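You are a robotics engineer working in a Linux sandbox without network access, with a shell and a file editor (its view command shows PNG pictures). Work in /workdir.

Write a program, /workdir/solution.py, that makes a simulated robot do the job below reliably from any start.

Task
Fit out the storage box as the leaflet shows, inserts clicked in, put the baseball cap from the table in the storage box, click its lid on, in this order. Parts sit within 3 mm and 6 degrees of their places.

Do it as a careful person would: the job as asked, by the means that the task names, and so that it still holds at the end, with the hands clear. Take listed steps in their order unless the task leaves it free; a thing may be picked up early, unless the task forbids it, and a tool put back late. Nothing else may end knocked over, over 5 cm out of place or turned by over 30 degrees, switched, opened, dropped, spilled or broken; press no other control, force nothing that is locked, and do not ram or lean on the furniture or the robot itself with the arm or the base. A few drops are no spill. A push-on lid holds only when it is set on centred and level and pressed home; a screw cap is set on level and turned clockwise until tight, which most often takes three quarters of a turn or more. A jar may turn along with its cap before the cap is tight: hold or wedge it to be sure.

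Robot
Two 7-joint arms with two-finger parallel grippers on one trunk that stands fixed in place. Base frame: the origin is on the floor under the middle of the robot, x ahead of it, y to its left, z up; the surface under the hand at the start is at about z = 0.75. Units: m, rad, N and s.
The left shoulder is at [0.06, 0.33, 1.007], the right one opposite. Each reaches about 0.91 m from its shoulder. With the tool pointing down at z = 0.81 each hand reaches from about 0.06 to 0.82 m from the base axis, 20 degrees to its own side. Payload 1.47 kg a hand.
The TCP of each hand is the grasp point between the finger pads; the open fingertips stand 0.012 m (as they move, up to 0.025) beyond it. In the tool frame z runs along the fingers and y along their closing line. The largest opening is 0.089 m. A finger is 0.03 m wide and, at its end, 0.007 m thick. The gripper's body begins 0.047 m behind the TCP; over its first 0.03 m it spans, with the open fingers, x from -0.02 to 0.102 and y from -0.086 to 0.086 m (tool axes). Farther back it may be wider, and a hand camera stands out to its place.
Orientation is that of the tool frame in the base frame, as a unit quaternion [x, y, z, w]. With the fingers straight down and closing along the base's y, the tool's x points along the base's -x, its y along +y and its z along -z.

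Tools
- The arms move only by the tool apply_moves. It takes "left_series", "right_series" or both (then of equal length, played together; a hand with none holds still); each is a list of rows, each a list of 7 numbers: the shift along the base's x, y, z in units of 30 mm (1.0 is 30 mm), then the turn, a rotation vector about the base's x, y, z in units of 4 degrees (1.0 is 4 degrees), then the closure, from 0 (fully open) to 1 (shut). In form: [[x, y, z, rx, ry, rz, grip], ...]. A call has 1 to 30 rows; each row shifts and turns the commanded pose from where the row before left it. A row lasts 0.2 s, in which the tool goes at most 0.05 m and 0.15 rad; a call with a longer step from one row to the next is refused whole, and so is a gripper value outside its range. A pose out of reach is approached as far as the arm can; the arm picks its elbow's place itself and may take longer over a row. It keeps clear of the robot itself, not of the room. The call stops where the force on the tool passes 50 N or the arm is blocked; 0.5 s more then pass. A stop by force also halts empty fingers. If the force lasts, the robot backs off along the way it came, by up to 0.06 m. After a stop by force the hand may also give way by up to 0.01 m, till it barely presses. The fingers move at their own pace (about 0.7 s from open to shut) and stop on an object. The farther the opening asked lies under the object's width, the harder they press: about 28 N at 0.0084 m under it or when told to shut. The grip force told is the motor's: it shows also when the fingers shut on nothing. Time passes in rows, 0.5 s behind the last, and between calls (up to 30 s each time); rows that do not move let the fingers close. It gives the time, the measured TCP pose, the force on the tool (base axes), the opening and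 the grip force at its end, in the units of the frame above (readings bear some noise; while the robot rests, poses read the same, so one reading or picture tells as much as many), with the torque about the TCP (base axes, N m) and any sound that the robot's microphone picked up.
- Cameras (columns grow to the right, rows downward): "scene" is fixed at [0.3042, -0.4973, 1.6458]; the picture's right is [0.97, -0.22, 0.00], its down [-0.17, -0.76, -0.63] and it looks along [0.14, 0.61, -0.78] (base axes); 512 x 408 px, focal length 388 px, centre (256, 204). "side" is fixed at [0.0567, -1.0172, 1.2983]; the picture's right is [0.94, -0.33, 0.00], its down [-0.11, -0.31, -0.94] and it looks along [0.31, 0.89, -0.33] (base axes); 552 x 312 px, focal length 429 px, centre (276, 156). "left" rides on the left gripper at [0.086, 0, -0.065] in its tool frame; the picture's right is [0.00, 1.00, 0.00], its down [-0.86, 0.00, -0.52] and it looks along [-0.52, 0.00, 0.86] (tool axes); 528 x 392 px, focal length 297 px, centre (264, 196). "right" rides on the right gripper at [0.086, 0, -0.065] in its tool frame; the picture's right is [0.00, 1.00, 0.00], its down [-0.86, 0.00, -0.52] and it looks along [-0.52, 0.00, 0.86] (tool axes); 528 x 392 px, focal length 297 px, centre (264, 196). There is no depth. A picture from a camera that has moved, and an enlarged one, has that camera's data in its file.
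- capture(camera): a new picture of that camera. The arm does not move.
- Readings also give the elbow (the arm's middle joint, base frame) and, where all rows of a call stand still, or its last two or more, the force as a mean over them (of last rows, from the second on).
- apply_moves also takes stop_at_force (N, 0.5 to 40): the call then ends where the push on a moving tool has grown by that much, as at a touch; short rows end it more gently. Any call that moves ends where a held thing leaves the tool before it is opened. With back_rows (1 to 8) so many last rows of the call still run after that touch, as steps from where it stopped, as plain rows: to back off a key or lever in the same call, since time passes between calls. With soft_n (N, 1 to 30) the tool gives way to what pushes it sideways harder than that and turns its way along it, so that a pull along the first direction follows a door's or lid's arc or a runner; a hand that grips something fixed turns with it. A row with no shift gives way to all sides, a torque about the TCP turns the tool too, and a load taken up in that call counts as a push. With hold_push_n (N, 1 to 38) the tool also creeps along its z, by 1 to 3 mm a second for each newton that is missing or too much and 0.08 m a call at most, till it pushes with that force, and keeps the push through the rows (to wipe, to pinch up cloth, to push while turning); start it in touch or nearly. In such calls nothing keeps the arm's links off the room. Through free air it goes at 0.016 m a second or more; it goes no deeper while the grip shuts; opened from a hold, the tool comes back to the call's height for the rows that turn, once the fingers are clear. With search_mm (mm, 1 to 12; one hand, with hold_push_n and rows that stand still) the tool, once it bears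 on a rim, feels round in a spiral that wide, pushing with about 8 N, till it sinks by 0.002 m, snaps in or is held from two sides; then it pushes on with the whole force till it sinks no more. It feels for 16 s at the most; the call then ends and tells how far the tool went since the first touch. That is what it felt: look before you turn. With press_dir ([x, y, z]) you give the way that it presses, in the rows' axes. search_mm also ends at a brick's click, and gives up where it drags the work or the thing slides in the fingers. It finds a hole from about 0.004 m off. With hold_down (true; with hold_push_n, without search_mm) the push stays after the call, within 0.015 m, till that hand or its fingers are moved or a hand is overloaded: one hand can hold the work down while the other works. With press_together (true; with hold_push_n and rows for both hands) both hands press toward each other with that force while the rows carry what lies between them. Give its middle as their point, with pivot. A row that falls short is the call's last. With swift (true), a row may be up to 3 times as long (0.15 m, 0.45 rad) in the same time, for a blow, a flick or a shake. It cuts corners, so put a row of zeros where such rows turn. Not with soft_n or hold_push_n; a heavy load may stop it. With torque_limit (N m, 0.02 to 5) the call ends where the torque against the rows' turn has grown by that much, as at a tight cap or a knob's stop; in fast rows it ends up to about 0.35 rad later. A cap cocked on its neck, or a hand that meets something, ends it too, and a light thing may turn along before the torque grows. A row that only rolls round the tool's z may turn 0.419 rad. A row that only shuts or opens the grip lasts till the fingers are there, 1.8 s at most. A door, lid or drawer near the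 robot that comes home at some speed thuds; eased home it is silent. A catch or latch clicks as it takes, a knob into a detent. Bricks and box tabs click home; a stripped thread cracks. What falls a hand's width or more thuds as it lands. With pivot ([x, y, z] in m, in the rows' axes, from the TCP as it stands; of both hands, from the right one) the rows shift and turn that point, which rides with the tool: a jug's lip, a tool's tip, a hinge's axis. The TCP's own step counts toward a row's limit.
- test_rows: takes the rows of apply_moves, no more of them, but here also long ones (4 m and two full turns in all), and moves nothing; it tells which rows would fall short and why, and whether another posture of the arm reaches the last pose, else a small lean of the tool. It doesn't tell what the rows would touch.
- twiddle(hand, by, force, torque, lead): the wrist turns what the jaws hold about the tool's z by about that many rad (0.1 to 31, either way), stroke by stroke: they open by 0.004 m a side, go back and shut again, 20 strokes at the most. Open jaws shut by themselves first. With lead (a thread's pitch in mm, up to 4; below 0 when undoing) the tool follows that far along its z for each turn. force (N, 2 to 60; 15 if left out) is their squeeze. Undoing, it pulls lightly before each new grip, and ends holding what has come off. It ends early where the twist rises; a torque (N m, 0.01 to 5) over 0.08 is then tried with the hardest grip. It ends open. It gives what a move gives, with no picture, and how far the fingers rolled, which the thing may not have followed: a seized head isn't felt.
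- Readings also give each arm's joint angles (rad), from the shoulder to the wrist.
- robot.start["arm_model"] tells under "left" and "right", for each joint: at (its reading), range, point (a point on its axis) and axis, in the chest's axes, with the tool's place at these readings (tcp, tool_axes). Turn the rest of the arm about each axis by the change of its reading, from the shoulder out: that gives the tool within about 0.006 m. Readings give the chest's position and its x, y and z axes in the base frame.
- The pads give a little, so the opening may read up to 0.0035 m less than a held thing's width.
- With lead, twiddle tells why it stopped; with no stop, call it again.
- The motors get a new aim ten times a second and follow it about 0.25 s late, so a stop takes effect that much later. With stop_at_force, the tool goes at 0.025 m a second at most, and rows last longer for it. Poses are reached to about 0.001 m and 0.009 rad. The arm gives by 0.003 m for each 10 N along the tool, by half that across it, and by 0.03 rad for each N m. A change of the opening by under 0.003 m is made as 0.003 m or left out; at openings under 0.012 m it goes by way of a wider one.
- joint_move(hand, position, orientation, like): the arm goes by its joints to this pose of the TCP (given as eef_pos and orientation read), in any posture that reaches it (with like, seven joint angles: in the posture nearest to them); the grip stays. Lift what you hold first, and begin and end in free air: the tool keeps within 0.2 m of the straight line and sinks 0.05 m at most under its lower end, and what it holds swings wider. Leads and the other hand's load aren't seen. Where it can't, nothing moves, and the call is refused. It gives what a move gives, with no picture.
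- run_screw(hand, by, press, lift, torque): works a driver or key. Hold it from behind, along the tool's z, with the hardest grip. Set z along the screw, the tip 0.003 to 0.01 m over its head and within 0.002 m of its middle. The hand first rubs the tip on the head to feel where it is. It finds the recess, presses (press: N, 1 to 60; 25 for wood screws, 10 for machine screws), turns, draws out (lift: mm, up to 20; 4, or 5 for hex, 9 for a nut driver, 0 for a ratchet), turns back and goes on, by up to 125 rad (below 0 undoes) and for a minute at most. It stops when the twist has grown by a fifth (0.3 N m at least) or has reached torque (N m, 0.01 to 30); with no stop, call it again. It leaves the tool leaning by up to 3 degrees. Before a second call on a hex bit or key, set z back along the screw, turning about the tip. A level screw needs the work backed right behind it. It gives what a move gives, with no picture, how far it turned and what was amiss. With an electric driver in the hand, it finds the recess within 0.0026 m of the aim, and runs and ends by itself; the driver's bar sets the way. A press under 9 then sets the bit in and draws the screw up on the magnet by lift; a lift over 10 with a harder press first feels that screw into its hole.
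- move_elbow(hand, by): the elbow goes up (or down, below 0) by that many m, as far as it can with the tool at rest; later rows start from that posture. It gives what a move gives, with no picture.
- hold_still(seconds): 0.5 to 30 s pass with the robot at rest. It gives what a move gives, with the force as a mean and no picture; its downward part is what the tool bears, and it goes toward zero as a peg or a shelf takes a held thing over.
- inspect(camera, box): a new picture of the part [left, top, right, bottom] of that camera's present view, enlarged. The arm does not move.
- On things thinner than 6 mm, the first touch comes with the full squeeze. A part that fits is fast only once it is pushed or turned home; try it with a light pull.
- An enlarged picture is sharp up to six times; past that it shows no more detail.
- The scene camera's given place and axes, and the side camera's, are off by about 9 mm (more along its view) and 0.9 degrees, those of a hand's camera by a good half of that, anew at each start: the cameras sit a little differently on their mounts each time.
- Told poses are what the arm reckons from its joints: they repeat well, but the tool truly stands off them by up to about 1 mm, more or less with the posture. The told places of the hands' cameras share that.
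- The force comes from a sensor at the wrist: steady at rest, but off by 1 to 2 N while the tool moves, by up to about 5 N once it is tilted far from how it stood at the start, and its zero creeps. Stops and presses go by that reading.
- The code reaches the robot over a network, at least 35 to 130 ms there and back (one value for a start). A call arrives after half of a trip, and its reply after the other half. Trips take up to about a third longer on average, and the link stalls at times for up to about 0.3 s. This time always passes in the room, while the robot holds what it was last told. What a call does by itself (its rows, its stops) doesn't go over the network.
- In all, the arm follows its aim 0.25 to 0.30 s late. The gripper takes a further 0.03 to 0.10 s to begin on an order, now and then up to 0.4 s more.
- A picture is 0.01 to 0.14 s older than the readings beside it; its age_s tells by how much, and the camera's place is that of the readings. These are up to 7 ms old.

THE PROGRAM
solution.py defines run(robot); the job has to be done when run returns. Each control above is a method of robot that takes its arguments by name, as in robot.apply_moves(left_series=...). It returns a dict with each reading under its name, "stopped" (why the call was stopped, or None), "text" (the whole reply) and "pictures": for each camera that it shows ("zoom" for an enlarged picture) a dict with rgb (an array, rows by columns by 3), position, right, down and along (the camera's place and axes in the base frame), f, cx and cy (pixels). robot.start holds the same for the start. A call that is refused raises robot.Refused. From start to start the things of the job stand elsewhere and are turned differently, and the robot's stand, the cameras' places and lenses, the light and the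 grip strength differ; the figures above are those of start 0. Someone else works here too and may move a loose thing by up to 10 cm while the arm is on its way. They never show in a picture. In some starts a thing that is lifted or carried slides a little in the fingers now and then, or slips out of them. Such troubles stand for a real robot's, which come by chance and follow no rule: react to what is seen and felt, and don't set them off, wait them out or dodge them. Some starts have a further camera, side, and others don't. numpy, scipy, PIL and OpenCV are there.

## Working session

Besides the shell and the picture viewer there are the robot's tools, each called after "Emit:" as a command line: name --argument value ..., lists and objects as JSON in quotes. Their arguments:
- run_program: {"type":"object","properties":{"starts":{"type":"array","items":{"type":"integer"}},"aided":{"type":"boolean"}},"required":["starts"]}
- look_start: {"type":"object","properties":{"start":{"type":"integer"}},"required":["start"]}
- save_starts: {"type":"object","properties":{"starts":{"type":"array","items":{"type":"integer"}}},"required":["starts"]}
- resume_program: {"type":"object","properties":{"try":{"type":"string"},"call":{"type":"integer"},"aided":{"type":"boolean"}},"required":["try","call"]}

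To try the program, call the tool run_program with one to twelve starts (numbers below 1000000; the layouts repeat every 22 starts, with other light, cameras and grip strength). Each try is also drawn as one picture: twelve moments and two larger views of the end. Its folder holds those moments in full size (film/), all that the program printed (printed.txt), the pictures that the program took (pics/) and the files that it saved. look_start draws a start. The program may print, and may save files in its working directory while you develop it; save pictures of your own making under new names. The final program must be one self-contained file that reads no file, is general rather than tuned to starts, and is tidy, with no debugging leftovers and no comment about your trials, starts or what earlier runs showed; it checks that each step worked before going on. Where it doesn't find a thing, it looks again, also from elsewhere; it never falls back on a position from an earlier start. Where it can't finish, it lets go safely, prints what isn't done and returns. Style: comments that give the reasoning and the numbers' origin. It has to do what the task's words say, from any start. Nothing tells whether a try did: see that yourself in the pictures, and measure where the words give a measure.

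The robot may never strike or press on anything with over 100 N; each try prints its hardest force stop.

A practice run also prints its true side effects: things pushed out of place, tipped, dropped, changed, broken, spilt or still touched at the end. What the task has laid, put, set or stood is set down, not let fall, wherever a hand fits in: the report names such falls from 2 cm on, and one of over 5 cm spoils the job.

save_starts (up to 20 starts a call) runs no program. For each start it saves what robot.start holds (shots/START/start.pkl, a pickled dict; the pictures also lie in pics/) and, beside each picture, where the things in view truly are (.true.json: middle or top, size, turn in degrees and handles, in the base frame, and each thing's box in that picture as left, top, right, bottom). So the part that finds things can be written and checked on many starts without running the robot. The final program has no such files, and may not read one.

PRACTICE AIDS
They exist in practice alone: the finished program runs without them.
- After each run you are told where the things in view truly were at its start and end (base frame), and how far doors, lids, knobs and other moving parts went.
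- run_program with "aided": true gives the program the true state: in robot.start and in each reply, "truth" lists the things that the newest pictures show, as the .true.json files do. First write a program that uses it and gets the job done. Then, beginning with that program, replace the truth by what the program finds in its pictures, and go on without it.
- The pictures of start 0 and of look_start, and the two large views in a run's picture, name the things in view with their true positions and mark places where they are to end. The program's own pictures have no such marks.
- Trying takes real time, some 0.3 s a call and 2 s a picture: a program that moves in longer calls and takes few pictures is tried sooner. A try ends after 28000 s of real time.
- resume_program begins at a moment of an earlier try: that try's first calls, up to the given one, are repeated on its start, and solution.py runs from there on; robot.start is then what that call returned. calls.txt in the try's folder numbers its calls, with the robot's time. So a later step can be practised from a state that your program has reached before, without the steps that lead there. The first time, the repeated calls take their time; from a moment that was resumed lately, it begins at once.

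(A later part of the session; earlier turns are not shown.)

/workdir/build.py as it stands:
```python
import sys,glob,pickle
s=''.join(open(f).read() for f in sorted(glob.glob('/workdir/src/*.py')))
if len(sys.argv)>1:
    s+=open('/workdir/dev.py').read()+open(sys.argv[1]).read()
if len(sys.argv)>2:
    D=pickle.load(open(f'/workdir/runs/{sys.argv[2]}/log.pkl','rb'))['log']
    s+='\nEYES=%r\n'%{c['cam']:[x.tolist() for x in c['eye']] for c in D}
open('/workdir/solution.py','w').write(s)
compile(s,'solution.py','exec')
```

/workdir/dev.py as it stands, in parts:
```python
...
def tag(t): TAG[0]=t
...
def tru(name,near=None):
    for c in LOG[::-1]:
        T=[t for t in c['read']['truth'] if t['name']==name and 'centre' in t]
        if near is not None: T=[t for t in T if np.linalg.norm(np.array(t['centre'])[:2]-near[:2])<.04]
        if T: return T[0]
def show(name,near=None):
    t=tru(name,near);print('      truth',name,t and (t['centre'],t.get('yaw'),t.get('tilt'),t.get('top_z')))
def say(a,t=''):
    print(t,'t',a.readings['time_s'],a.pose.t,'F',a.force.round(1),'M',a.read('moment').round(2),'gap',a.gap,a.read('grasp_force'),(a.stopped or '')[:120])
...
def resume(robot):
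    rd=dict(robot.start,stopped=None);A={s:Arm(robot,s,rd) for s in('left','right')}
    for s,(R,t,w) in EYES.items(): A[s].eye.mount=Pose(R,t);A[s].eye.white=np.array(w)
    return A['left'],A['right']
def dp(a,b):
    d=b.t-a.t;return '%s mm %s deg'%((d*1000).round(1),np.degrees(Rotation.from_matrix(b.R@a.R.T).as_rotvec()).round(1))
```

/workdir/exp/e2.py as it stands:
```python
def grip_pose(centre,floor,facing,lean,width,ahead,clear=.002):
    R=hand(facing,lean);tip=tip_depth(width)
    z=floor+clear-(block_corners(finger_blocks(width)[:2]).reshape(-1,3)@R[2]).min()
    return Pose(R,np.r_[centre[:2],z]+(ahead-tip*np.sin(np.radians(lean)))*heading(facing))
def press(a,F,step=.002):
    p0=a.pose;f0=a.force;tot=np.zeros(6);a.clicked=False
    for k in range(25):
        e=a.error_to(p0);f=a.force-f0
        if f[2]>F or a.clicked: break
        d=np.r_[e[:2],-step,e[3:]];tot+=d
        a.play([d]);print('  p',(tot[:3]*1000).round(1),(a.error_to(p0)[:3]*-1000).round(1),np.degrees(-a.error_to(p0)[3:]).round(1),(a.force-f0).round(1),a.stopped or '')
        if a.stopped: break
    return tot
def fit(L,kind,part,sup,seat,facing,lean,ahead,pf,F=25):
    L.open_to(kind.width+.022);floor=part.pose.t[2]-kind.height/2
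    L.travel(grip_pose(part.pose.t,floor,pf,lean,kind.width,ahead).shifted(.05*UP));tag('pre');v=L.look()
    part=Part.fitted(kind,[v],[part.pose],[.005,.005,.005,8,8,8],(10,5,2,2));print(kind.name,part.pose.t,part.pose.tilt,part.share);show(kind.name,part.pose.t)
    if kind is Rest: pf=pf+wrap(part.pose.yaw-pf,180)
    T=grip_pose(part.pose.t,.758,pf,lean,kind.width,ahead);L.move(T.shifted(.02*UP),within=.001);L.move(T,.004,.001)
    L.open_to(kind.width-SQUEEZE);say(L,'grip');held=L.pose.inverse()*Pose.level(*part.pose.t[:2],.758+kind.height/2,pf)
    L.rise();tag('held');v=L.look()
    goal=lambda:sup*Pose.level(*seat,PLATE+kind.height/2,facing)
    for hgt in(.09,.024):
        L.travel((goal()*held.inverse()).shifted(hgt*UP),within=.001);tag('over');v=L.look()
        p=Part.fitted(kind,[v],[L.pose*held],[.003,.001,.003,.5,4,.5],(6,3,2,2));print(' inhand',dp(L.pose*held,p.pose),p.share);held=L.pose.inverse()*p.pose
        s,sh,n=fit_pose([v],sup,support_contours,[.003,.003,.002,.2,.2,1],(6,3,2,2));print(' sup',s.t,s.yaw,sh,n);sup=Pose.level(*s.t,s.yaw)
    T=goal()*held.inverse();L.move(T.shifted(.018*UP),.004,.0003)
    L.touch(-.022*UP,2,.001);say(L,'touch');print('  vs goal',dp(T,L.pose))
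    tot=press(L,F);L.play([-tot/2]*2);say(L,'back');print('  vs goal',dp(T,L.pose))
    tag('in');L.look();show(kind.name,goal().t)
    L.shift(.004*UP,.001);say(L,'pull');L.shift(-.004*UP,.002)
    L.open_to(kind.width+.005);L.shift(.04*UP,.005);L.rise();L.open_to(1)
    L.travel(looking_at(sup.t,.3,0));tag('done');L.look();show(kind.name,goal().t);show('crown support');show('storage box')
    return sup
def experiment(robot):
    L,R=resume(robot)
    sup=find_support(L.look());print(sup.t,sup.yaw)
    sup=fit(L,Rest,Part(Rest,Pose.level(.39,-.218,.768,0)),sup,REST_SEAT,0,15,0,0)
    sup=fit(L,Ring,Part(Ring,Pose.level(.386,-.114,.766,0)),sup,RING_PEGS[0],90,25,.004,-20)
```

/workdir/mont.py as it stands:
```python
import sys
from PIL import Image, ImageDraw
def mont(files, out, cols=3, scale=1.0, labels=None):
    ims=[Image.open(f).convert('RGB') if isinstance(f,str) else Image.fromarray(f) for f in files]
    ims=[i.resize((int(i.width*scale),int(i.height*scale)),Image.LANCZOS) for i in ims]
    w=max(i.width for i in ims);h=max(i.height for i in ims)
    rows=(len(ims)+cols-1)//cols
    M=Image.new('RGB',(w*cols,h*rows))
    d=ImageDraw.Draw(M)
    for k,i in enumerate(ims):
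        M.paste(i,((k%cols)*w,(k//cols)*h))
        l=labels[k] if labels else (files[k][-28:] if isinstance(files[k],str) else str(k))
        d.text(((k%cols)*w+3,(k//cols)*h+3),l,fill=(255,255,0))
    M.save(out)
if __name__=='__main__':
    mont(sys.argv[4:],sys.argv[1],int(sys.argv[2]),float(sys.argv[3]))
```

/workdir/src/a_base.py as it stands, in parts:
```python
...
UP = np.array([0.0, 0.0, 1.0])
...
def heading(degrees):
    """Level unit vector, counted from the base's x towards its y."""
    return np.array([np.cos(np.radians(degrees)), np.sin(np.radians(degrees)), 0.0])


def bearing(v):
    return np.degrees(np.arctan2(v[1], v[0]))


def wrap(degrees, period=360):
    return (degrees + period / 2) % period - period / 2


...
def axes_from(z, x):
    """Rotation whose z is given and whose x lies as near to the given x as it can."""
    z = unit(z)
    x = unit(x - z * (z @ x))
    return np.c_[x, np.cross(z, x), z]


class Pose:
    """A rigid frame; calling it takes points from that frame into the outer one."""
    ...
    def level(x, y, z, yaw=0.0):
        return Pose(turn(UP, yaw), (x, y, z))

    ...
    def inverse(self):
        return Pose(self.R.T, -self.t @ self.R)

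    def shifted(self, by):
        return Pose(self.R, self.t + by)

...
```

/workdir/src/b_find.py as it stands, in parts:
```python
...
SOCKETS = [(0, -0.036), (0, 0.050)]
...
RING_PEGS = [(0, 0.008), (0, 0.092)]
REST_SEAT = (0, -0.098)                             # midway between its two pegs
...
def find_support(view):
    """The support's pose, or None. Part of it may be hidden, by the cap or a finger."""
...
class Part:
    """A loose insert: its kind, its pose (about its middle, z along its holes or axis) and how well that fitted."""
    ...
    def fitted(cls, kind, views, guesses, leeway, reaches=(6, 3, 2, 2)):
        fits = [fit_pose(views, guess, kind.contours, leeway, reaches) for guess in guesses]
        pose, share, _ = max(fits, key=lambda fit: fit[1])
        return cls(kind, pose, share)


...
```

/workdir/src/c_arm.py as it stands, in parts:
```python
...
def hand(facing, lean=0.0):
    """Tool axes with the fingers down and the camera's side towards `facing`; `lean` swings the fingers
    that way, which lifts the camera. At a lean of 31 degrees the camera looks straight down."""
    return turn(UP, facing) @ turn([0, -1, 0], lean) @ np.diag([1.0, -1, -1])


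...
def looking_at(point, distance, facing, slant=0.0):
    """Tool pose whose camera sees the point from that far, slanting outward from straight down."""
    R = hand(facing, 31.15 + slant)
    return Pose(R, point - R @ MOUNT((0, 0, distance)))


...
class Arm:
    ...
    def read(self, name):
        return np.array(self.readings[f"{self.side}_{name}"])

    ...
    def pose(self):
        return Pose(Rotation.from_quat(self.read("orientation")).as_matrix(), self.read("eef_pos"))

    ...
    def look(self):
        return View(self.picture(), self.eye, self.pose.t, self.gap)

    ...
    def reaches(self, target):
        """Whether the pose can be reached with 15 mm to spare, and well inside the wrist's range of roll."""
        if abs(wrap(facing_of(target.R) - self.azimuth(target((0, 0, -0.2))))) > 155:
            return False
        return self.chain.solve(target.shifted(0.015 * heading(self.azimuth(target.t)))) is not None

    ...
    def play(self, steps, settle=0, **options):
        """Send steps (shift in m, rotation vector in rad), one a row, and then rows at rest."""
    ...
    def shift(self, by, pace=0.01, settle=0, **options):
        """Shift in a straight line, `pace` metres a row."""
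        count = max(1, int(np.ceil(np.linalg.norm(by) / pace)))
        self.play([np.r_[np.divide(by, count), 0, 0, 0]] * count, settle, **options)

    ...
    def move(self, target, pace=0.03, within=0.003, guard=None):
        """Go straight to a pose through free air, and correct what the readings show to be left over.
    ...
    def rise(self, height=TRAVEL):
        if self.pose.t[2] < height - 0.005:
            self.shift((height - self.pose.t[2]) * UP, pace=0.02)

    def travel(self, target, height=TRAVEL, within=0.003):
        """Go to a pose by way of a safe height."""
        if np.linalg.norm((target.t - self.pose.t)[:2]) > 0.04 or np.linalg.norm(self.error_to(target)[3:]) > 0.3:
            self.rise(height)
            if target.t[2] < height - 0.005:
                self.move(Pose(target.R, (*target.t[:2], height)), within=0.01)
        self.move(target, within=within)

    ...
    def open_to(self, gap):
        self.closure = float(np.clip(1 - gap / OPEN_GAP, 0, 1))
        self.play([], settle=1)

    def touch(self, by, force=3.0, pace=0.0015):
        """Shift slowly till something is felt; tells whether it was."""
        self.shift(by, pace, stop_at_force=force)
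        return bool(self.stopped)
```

View /workdir/v/a.png

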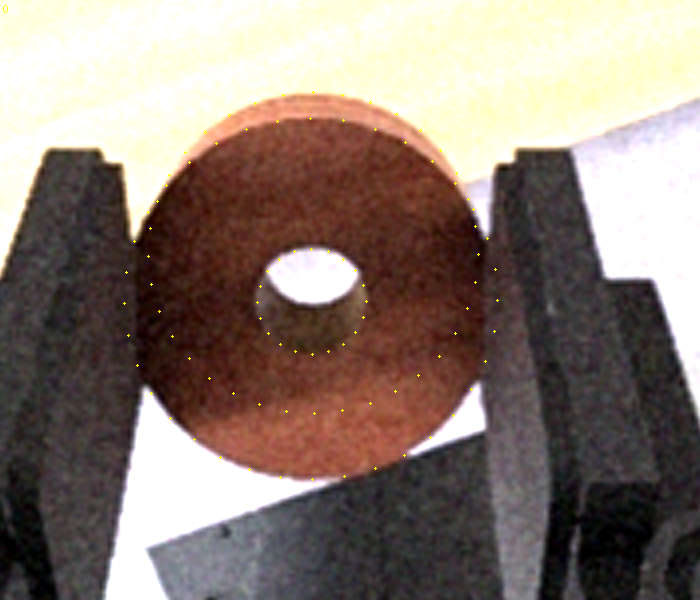

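```bash
cd /workdir && python3 - <<'E'
s=open('exp/e2.py').read()
s=s[:s.index('def experiment')]+'''def experiment(robot):
    L,R=resume(robot)
    L.open_to(.027);say(L,'grip')
    for k in range(5):
        L.shift(.025*UP,.02 if k else .005,settle=1);L.look();t=tru('cedar ring',L.pose.t);print(L.pose.inverse()(t['centre']),t['tilt'],L.gap)
    for k in range(3):
        L.shift([0,.12,0],.03,settle=1);L.look();t=tru('cedar ring',L.pose.t);print(t and L.pose.inverse()(t['centre']),L.gap)
    sup=Pose.level(.652,.401,.7515,-89.5)
    L.travel(Pose(hand(0,25),[.55,.15,.80]));L.touch(-.03*UP);L.open_to(.06);L.rise()
    L.open_to(0)
    T=Pose(hand(-89.5,0),sup((*REST_SEAT,.022+.0243+.01)));L.travel(T,within=.001);L.touch(-.02*UP);say(L,'touch')
    tot=press(L,45,.004);L.play([-tot/2]*2);L.rise();L.look();show('brim rest');show('crown support')
'''
open('exp/e3.py','w').write(s)
E
python3 build.py exp/e3.py 012_start0
```

```text
(no output)
```

Emit:
resume_program --try "013_start0" --call 121 --aided true

```text
start 0: the program ran to its end; ended at 217 s after 36 calls; force stops 0; side effects: none; picture: runs/014_start0/film.png
truly, at the start (base frame, m): storage box middle [0.652, 0.4, 0.8], turned -90.0 degrees; crown support middle [0.503, 0.096, 0.779], turned -41.0 degrees; brim rest middle [0.39, -0.218, 0.768], turned 0.0 degrees; cedar ring middle [0.386, -0.114, 0.766], turned -89.0 degrees; drying capsule middle [0.552, -0.114, 0.768], turned 98.0 degrees; cedar ring middle [0.467, -0.126, 0.766], turned -17.0 degrees; drying capsule middle [0.509, -0.277, 0.76], turned 45.0 degrees; baseball cap middle [0.766, 0.153, 0.766], its own corners [[0.63, 0.236, 0.754], [0.63, 0.09, 0.758], [0.843, 0.073, 0.77], [0.841, 0.204, 0.754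]], 72% lying open; storage box top [0.652, 0.4, 0.753], turned -90.0 degrees; box lid middle [0.598, 0.713, 0.758], turned -92.0 degrees; cap storage board middle [0.455, 0.012, 0.754], turned -89.0 degrees
truly, at the end (base frame, m): storage box middle [0.653, 0.399, 0.8], turned -90.0 degrees; crown support middle [0.653, 0.399, 0.774], turned -90.0 degrees; brim rest middle [0.554, 0.398, 0.765], turned -90.0 degrees; cedar ring middle [0.561, 0.149, 0.764], turned -73.0 degrees; drying capsule middle [0.552, -0.114, 0.768], turned 95.0 degrees; cedar ring middle [0.467, -0.126, 0.766], turned -17.0 degrees; drying capsule middle [0.509, -0.277, 0.76], turned 45.0 degrees; baseball cap middle [0.766, 0.153, 0.764], its own corners [[0.628, 0.235, 0.753], [0.631, 0.088, 0.753], [0.844, 0.074, 0.772], [0.84, 0.204, 0.753]], 73% lying open; storage box top [0.653, 0.399, 0.753], turned -90.0 degrees; box lid middle [0.598, 0.713, 0.758], turned -92.0 degrees; cap brush middle [0.609, -0.528, 0.766], turned -62.0 degrees; cap storage leaflet middle [0.968, 0.47, 0.883], turned -88.0 degrees; cap storage board middle [0.455, 0.012, 0.754], turned -89.0 degrees
grip t 177.3 [ 0.3813 -0.1122  0.7944] F [0.1 0.1 0.1] M [0.01 0.02 0.01] gap 0.0364 23.5 
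[-0.0055  0.0004  0.0285] 0 0.0364
[-0.0066  0.0006  0.0288] 0 0.0364
[-0.0061 -0.      0.0281] 0 0.0364
[-0.006   0.0008  0.028 ] 0 0.0364
[-0.0061  0.0004  0.0283] 0 0.0364
[-0.0058  0.0006  0.0281] 0.0364
[-0.0055  0.0007  0.0279] 0.0364
[-0.0059  0.0009  0.0281] 0.0364
touch t 208.0 [0.5539 0.4002 0.8003] F [-0.3 -0.3  0.5] M [ 0.04 -0.04  0.01] gap 0.0 22.6 stopped in row 8 (left hand): the force on the tool changed by as much as was asked; the commanded pose now lies on the 
  p [ 0.  0. -4.] [ 0.6  0.5 -0. ] [ 0.  -0.2 -0.1] [-2.2 -0.8  7.4] 
  p [-0.6 -0.5 -8. ] [ 0.9  0.7 -0.1] [-0.1 -0.2 -0.1] [-4.1 -0.7 14.2] 
  p [ -1.5  -1.2 -12. ] [ 1.7  0.6 -0.4] [ 0.1 -0.1  0.3] [-3.2  0.9 21.1] 
  p [ -3.2  -1.8 -16. ] [ 2.   0.6 -0.5] [ 0.1 -0.2  0.5] [-5.6  1.5 31.8] 
  p [ -5.2  -2.4 -20. ] [ 2.2  0.6 -0.4] [-0.1 -0.2  0.2] [-4.2  0.9 35.9] 
  p [ -7.4  -3.  -24. ] [ 2.2  0.7 -0.4] [ 0.  -0.8 -0.1] [-0.8  0.7 39.6] 
  p [ -9.6  -3.7 -28. ] [ 2.5  0.6 -0.5] [ 0.1 -0.2 -0.2] [-0.7  1.1 46. ] 
      truth brim rest ([0.554, 0.398, 0.765], -90.0, 0, None)
      truth crown support ([0.653, 0.399, 0.774], -90.0, 0, None)
```

```bash
cd /workdir && sed -n '116,126p' runs/014_start0/calls.txt; python3 - <<'E'
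s=open('exp/e2.py').read()
s=s[:s.index('def experiment')]+'''def experiment(robot):
    L,R=resume(robot);say(L,'start');print(L.closure)
    L.play([],1);say(L,'still');L.look();show('cedar ring',L.pose.t)
    for g in(.05,.04,.027):
        L.open_to(g);say(L,'grip');L.look();show('cedar ring',L.pose.t)
    for k in range(3):
        L.shift(.025*UP,.02,settle=1);say(L);L.look();t=tru('cedar ring',L.pose.t);print(L.pose.inverse()(t['centre']),t['tilt'],L.gap)
'''
open('exp/e3.py','w').write(s)
E
python3 build.py exp/e3.py 012_start0
```

```text
116 166.7 s apply_moves
117 171.3 s apply_moves
118 172.8 s apply_moves
119 172.8 s capture
120 174.0 s apply_moves
121 176.1 s apply_moves
122 177.3 s apply_moves
123 179.3 s apply_moves
124 179.3 s capture
125 180.6 s apply_moves
126 180.7 s capture
```

Emit:
resume_program --try "013_start0" --call 121 --aided true

```text
start 0: the program ran to its end; ended at 185 s after 14 calls; force stops 0; side effects: store cedar0 is still touched; picture: runs/015_start0/film.png
truly, at the start (base frame, m): storage box middle [0.652, 0.4, 0.8], turned -90.0 degrees; crown support middle [0.503, 0.096, 0.779], turned -41.0 degrees; brim rest middle [0.39, -0.218, 0.768], turned 0.0 degrees; cedar ring middle [0.386, -0.114, 0.766], turned -89.0 degrees; drying capsule middle [0.552, -0.114, 0.768], turned 98.0 degrees; cedar ring middle [0.467, -0.126, 0.766], turned -17.0 degrees; drying capsule middle [0.509, -0.277, 0.76], turned 45.0 degrees; baseball cap middle [0.766, 0.153, 0.766], its own corners [[0.63, 0.236, 0.754], [0.63, 0.09, 0.758], [0.843, 0.073, 0.77], [0.841, 0.204, 0.754]], 72% lying open; storage box top [0.652, 0.4, 0.753], turned -90.0 degrees; box lid middle [0.598, 0.713, 0.758], turned -92.0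 degrees; cap storage board middle [0.455, 0.012, 0.754], turned -89.0 degrees
truly, at the end (base frame, m): storage box middle [0.652, 0.399, 0.8], turned -90.0 degrees; crown support middle [0.652, 0.399, 0.774], turned -90.0 degrees; brim rest middle [0.554, 0.399, 0.765], turned -90.0 degrees; cedar ring middle [0.387, -0.114, 0.841], turned -91.0 degrees; drying capsule middle [0.552, -0.114, 0.768], turned 95.0 degrees; cedar ring middle [0.467, -0.126, 0.766], turned -17.0 degrees; drying capsule middle [0.509, -0.277, 0.76], turned 45.0 degrees; baseball cap middle [0.766, 0.153, 0.764], its own corners [[0.628, 0.235, 0.753], [0.631, 0.088, 0.753], [0.844, 0.074, 0.772], [0.84, 0.204, 0.753]], 73% lying open; storage box top [0.652, 0.399, 0.753], turned -90.0 degrees; box lid middle [0.598, 0.713, 0.758], turned -92.0 degrees; cap storage board middle [0.455, 0.012, 0.754], turned -89.0 degrees; cap brush middle [0.609, -0.528, 0.766], turned -62.0 degrees
start t 176.1 [ 0.3814 -0.1123  0.7943] F [ 0.2 -0.3 -0.2] M [0.02 0.03 0.02] gap 0.0588 0.2 
0.3355932203389831
still t 176.9 [ 0.3814 -0.1122  0.7944] F [ 0.  -0.3  0. ] M [0.04 0.02 0.03] gap 0.0588 0.2 
      truth cedar ring ([0.386, -0.114, 0.766], -89.0, 0, None)
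grip t 178.1 [ 0.3813 -0.1122  0.7943] F [ 0.1 -0.1 -0.2] M [0.01 0.02 0.02] gap 0.05 0.0 
      truth cedar ring ([0.386, -0.114, 0.766], -89.0, 0, None)
grip t 179.2 [ 0.3813 -0.1122  0.7943] F [ 0.1  0.  -0.2] M [-0.01  0.02  0.01] gap 0.04 0.2 
      truth cedar ring ([0.386, -0.114, 0.766], -89.0, 0, None)
grip t 180.4 [ 0.3814 -0.1122  0.7944] F [0.2 0.  0.2] M [-0.01  0.04  0.01] gap 0.0364 23.4 
      truth cedar ring ([0.387, -0.114, 0.766], -91.0, 0, None)
 t 181.7 [ 0.3812 -0.1123  0.819 ] F [-0.1 -0.6 -0.4] M [ 0.07 -0.02  0.05] gap 0.0364 23.1 
[-0.0065 -0.0003  0.0279] 0 0.0364
 t 183.1 [ 0.3812 -0.1122  0.8441] F [ 0.1 -0.4 -0.3] M [0.05 0.02 0.02] gap 0.0364 23.4 
[-0.0062  0.0007  0.0281] 0 0.0364
 t 184.4 [ 0.3812 -0.1122  0.8689] F [ 0.1  0.  -0.3] M [0.   0.01 0.01] gap 0.0364 23.7 
[-0.0064 -0.0002  0.0278] 0 0.0364
```

```bash
cd /workdir && ls v runs/003_start0/pics runs/004_start0/pics | head -60
```

```text
runs/003_start0/pics:
000_left.json
000_left.png
000_right.json
000_right.png
000_scene.json
000_scene.png
000_side.json
000_side.png
002_left.json
002_left.png
003_zoom.json
003_zoom.png
004_zoom.json
004_zoom.png
005_zoom.json
005_zoom.png
006_zoom.json
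006_zoom.png
008_left.json
008_left.png

runs/004_start0/pics:
000_left.json
000_left.png
000_right.json
000_right.png
000_scene.json
000_scene.png
000_side.json
000_side.png
003_left.json
003_left.png
004_zoom.json
004_zoom.png
005_zoom.json
005_zoom.png
006_zoom.json
006_zoom.png
007_zoom.json
007_zoom.png
008_zoom.json
008_zoom.png
009_zoom.json
009_zoom.png
010_zoom.json
010_zoom.png
011_zoom.json
011_zoom.png
016_right.json
016_right.png
017_zoom.json
017_zoom.png
018_zoom.json
018_zoom.png
019_zoom.json
019_zoom.png
023_right.json
023_right.png
024_zoom.json
```

```bash
cd /workdir && python3 mont.py v/a.png 3 1.1 runs/004_start0/pics/003_left.png runs/004_start0/pics/00[4-9]_zoom.png runs/004_start0/pics/01[01]_zoom.png
```

```text
(no output)
```

View /workdir/v/a.png

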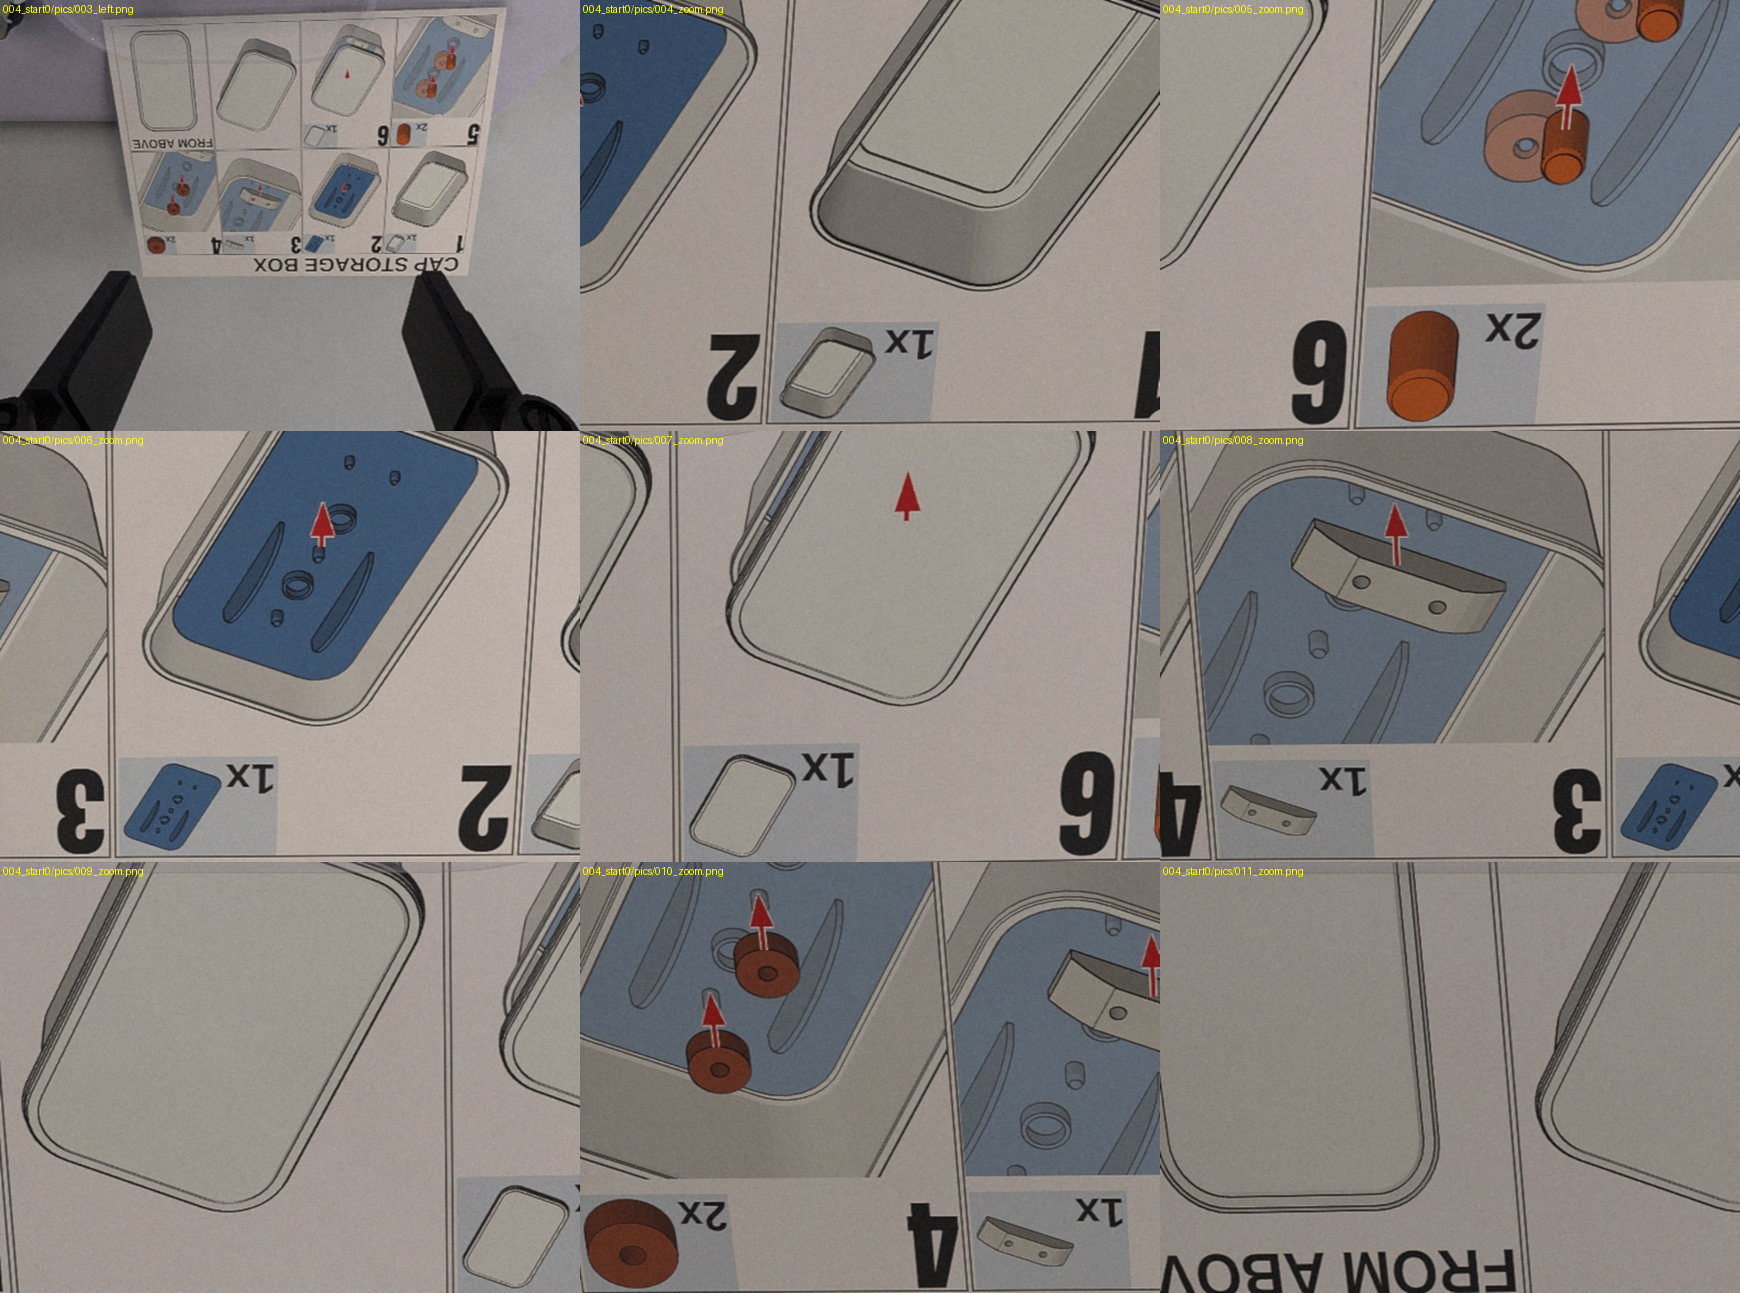

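```bash
cd /workdir && python3 - <<'E'
s=open('exp/e2.py').read()
s=s[:s.index('def experiment')].replace("L.rise();tag('held');v=L.look()","L.rise();tag('held');v=L.look();t=tru(kind.name,L.pose.t+.01*heading(pf));print('held',held.t,t and L.pose.inverse()(t['centre']))").replace('def press(a,F,step=.002)','def press(a,F,step=.003)').replace("T=grip_pose(part.pose.t,.758,pf,lean,kind.width,ahead)","T=grip_pose(part.pose.t,floor,pf,lean,kind.width,ahead,.002 if kind is not Capsule else .013)").replace('.758+kind.height/2','floor+kind.height/2')+'''def experiment(robot):
    L,R=resume(robot);L.play([],1)
    sup=find_support(L.look());print(sup.t,sup.yaw)
    sup=fit(L,Ring,Part(Ring,Pose.level(.386,-.114,.766,0)),sup,RING_PEGS[0],90,25,.004,-20,30)
    c=Part(Capsule,Pose(axes_from(heading(5),UP),[.552,-.114,.768]))
    L.open_to(.04);L.travel(looking_at(c.pose.t,.2,0));tag('c');v=L.look()
    c=Part.fitted(Capsule,[v],[c.pose],[.005,.005,.005,8,8,8],(10,5,2,2));print(c.pose.t,c.pose.R[:,2],c.share);show(c.kind.name,c.pose.t)
    f=wrap(bearing(c.pose.R[:,2]),180)
    T=grip_pose(c.pose.t,.758,f,-25,.02,.003);L.travel(T.shifted(.04*UP));L.look();L.move(T,.004,.001);L.open_to(.01);say(L,'grip')
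    held=L.pose.inverse()*Pose(axes_from(-heading(f),UP),[*c.pose.t[:2],.768]);print(held.t,held.R[:,2])
    L.rise(.85);L.look()
    for f2 in(-60,-90,-30,0,-120):
        R2=hand(f2,65);T=Pose(R2,np.array([.47,.03,.758+.015])-R2@held.t)
        print(f2,L.reaches(T))
        if L.reaches(T): break
    print((T*held).R[:,2])
    L.move(T.shifted(.06*UP));L.look();L.move(T.shifted(.004*UP),.01,.001);L.touch(-.008*UP,2,.001);say(L,'stand');print(dp(T,L.pose));L.open_to(.04);L.look();L.shift(.06*UP);L.look();show(c.kind.name,T(held.t))
    sup=fit(L,Capsule,Part(Capsule,Pose.level(.47,.03,.773,0)),sup,SOCKETS[0],90,25,.004,-20,30)
'''
open('exp/e3.py','w').write(s)
E
python3 build.py exp/e3.py 012_start0
```

```text
(no output)
```

Emit:
resume_program --try "013_start0" --call 115 --aided true

```text
start 0: the program ran to its end; ended at 231 s after 48 calls; force stops 0; side effects: none; picture: runs/016_start0/film.png
truly, at the start (base frame, m): storage box middle [0.652, 0.4, 0.8], turned -90.0 degrees; crown support middle [0.503, 0.096, 0.779], turned -41.0 degrees; brim rest middle [0.39, -0.218, 0.768], turned 0.0 degrees; cedar ring middle [0.386, -0.114, 0.766], turned -89.0 degrees; drying capsule middle [0.552, -0.114, 0.768], turned 98.0 degrees; cedar ring middle [0.467, -0.126, 0.766], turned -17.0 degrees; drying capsule middle [0.509, -0.277, 0.76], turned 45.0 degrees; baseball cap middle [0.766, 0.153, 0.766], its own corners [[0.63, 0.236, 0.754], [0.63, 0.09, 0.758], [0.843, 0.073, 0.77], [0.841, 0.204, 0.754]], 72% lying open; storage box top [0.652, 0.4, 0.753], turned -90.0 degrees; box lid middle [0.598, 0.713, 0.758], turned -92.0 degrees; cap storage board middle [0.455, 0.012, 0.754], turned -89.0 degrees
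truly, at the end (base frame, m): storage box middle [0.652, 0.399, 0.8], turned -90.0 degrees; crown support middle [0.651, 0.401, 0.774], turned -90.0 degrees; brim rest middle [0.553, 0.4, 0.765], turned -90.0 degrees; cedar ring middle [0.659, 0.401, 0.763], turned -71.0 degrees; drying capsule middle [0.552, -0.114, 0.768], turned 95.0 degrees; cedar ring middle [0.467, -0.126, 0.766], turned -17.0 degrees; drying capsule middle [0.509, -0.277, 0.76], turned 45.0 degrees; baseball cap middle [0.766, 0.153, 0.764], its own corners [[0.628, 0.235, 0.753], [0.631, 0.088, 0.753], [0.844, 0.074, 0.772], [0.84, 0.204, 0.753]], 73% lying open; storage box top [0.652, 0.399, 0.753], turned -90.0 degrees; box lid middle [0.598, 0.713, 0.758], turned -92.0 degrees; cap storage board middle [0.455, 0.012, 0.754], turned -89.0 degrees; cap brush middle [0.609, -0.528, 0.766], turned -62.0 degrees
0.3  0.1 -0.3] [-0.1 -0.2 -0. ] [-1.5 -0.3  4.1] 
  p [-0.3 -0.1 -6. ] [ 1.   0.3 -0.8] [ 0.  -0.5 -0. ] [-1.9 -0.3  8.3] 
   >> 201.7 ['heard: snap']
  p [-1.3 -0.4 -9. ] [ 0.4  0.1 -1.8] [-0.3 -0.1  0.2] [-2.4 -0.7  9.9] 
  p [ -1.7  -0.5 -12. ] [ 0.4  0.2 -1.8] [-0.2 -0.2 -0.2] [-4.4 -1.3 15.7] 
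  p [ -2.1  -0.7 -15. ] [ 0.6  0.1 -1.9] [ 0.  -0.2 -0.1] [-3.6 -0.6 19.3] 
  p [ -2.7  -0.8 -18. ] [ 0.6  0.1 -1.9] [ 0.2 -0.3 -0.2] [-5.8 -0.9 23.2] 
  p [ -3.3  -0.9 -21. ] [ 0.8  0.1 -2. ] [ 0.  -0.1 -0.1] [-6.4 -2.  27.2] 
  p [ -4.1  -1.  -24. ] [ 0.9  0.2 -2.1] [-0.  -0.1  0.2] [-7.2 -2.4 32. ] 
back t 207.2 [0.6529 0.4006 0.785 ] F [-0.1  0.2 -1.5] M [-0.03 -0.02  0.  ] gap 0.036 24.2 
  vs goal [-0.9 -0.3  0.9] mm [0.2 0.2 0. ] deg
      truth cedar ring ([0.659, 0.401, 0.764], -71.0, 0, None)
pull t 208.8 [0.6531 0.4012 0.7894] F [-0.2  0.1 -1.6] M [-0.01 -0.04  0.01] gap 0.036 23.4 
      truth cedar ring ([0.659, 0.401, 0.763], -71.0, 0, None)
      truth crown support ([0.651, 0.401, 0.774], -90.0, 0, None)
      truth storage box ([0.652, 0.399, 0.8], -90.0, 0, None)
[ 0.553  -0.1144  0.7686] [ 0.9876  0.1567 -0.0059] 0.9791666666666666
      truth drying capsule ([0.552, -0.114, 0.768], 95.0, 91, None)
   >> 228.2 ['left hand out of reach, approached as far as the arm can: row 8 (row 8: the arm is stretched; short by 0.005 m and 0.087 rad)']
   >> 229.1 ['left hand out of reach, approached as far as the arm can: row 1 (row 1: the arm is stretched; short by 0.005 m and 0.087 rad)']
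   >> 229.9 ['left hand out of reach, approached as far as the arm can: row 1 (row 1: the arm is stretched; short by 0.005 m and 0.087 rad)']
   >> 230.8 ['left hand out of reach, approached as far as the arm can: row 1 (row 1: the arm is stretched; short by 0.006 m and 0.087 rad)']
try: experiment(robot)
         ~~~~~~~~~~^^^^^^^
  File "solution.py", line 865, in experiment
    T=grip_pose(c.pose.t,.758,f,-25,.02,.003);L.travel(T.shifted(.04*UP));L.look();L.move(T,.004,.001);L.open_to(.01);say(L,'grip')
                                              ~~~~~~~~^^^^^^^^^^^^^^^^^^^
  File "solution.py", line 752, in travel
    self.move(Pose(target.R, (*target.t[:2], height)), within=0.01)
    ~~~~~~~~~^^^^^^^^^^^^^^^^^^^^^^^^^^^^^^^^^^^^^^^^^^^^^^^^^^^^^^
  File "solution.py", line 741, in move
    raise Trouble(f"the {self.side} hand stopped {left / MM:.0f} mm short ({self.stopped or 'out of reach'})")
<run_path>.Trouble: the left hand stopped 22 mm short (out of reach)
```

```bash
cd /workdir; ls; wc -l src/*.py exp/*.py dev.py build.py off.py
```

```text
ba.npy
ba.py
build.py
col.py
dev.py
exp
fing.npy
fing.py
kin.py
lib0.py
mont.py
off.py
peg.py
pics
runs
shots
solution.py
src
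start0
t1.py
t2.py
t3.py
t4.py
t5.py
t6.py
t7.py
v
vis0.py
  401 src/a_base.py
  180 src/b_find.py
  190 src/c_arm.py
   36 exp/e1.py
   39 exp/e2.py
   52 exp/e3.py
   51 dev.py
    9 build.py
   28 off.py
  986 total
```

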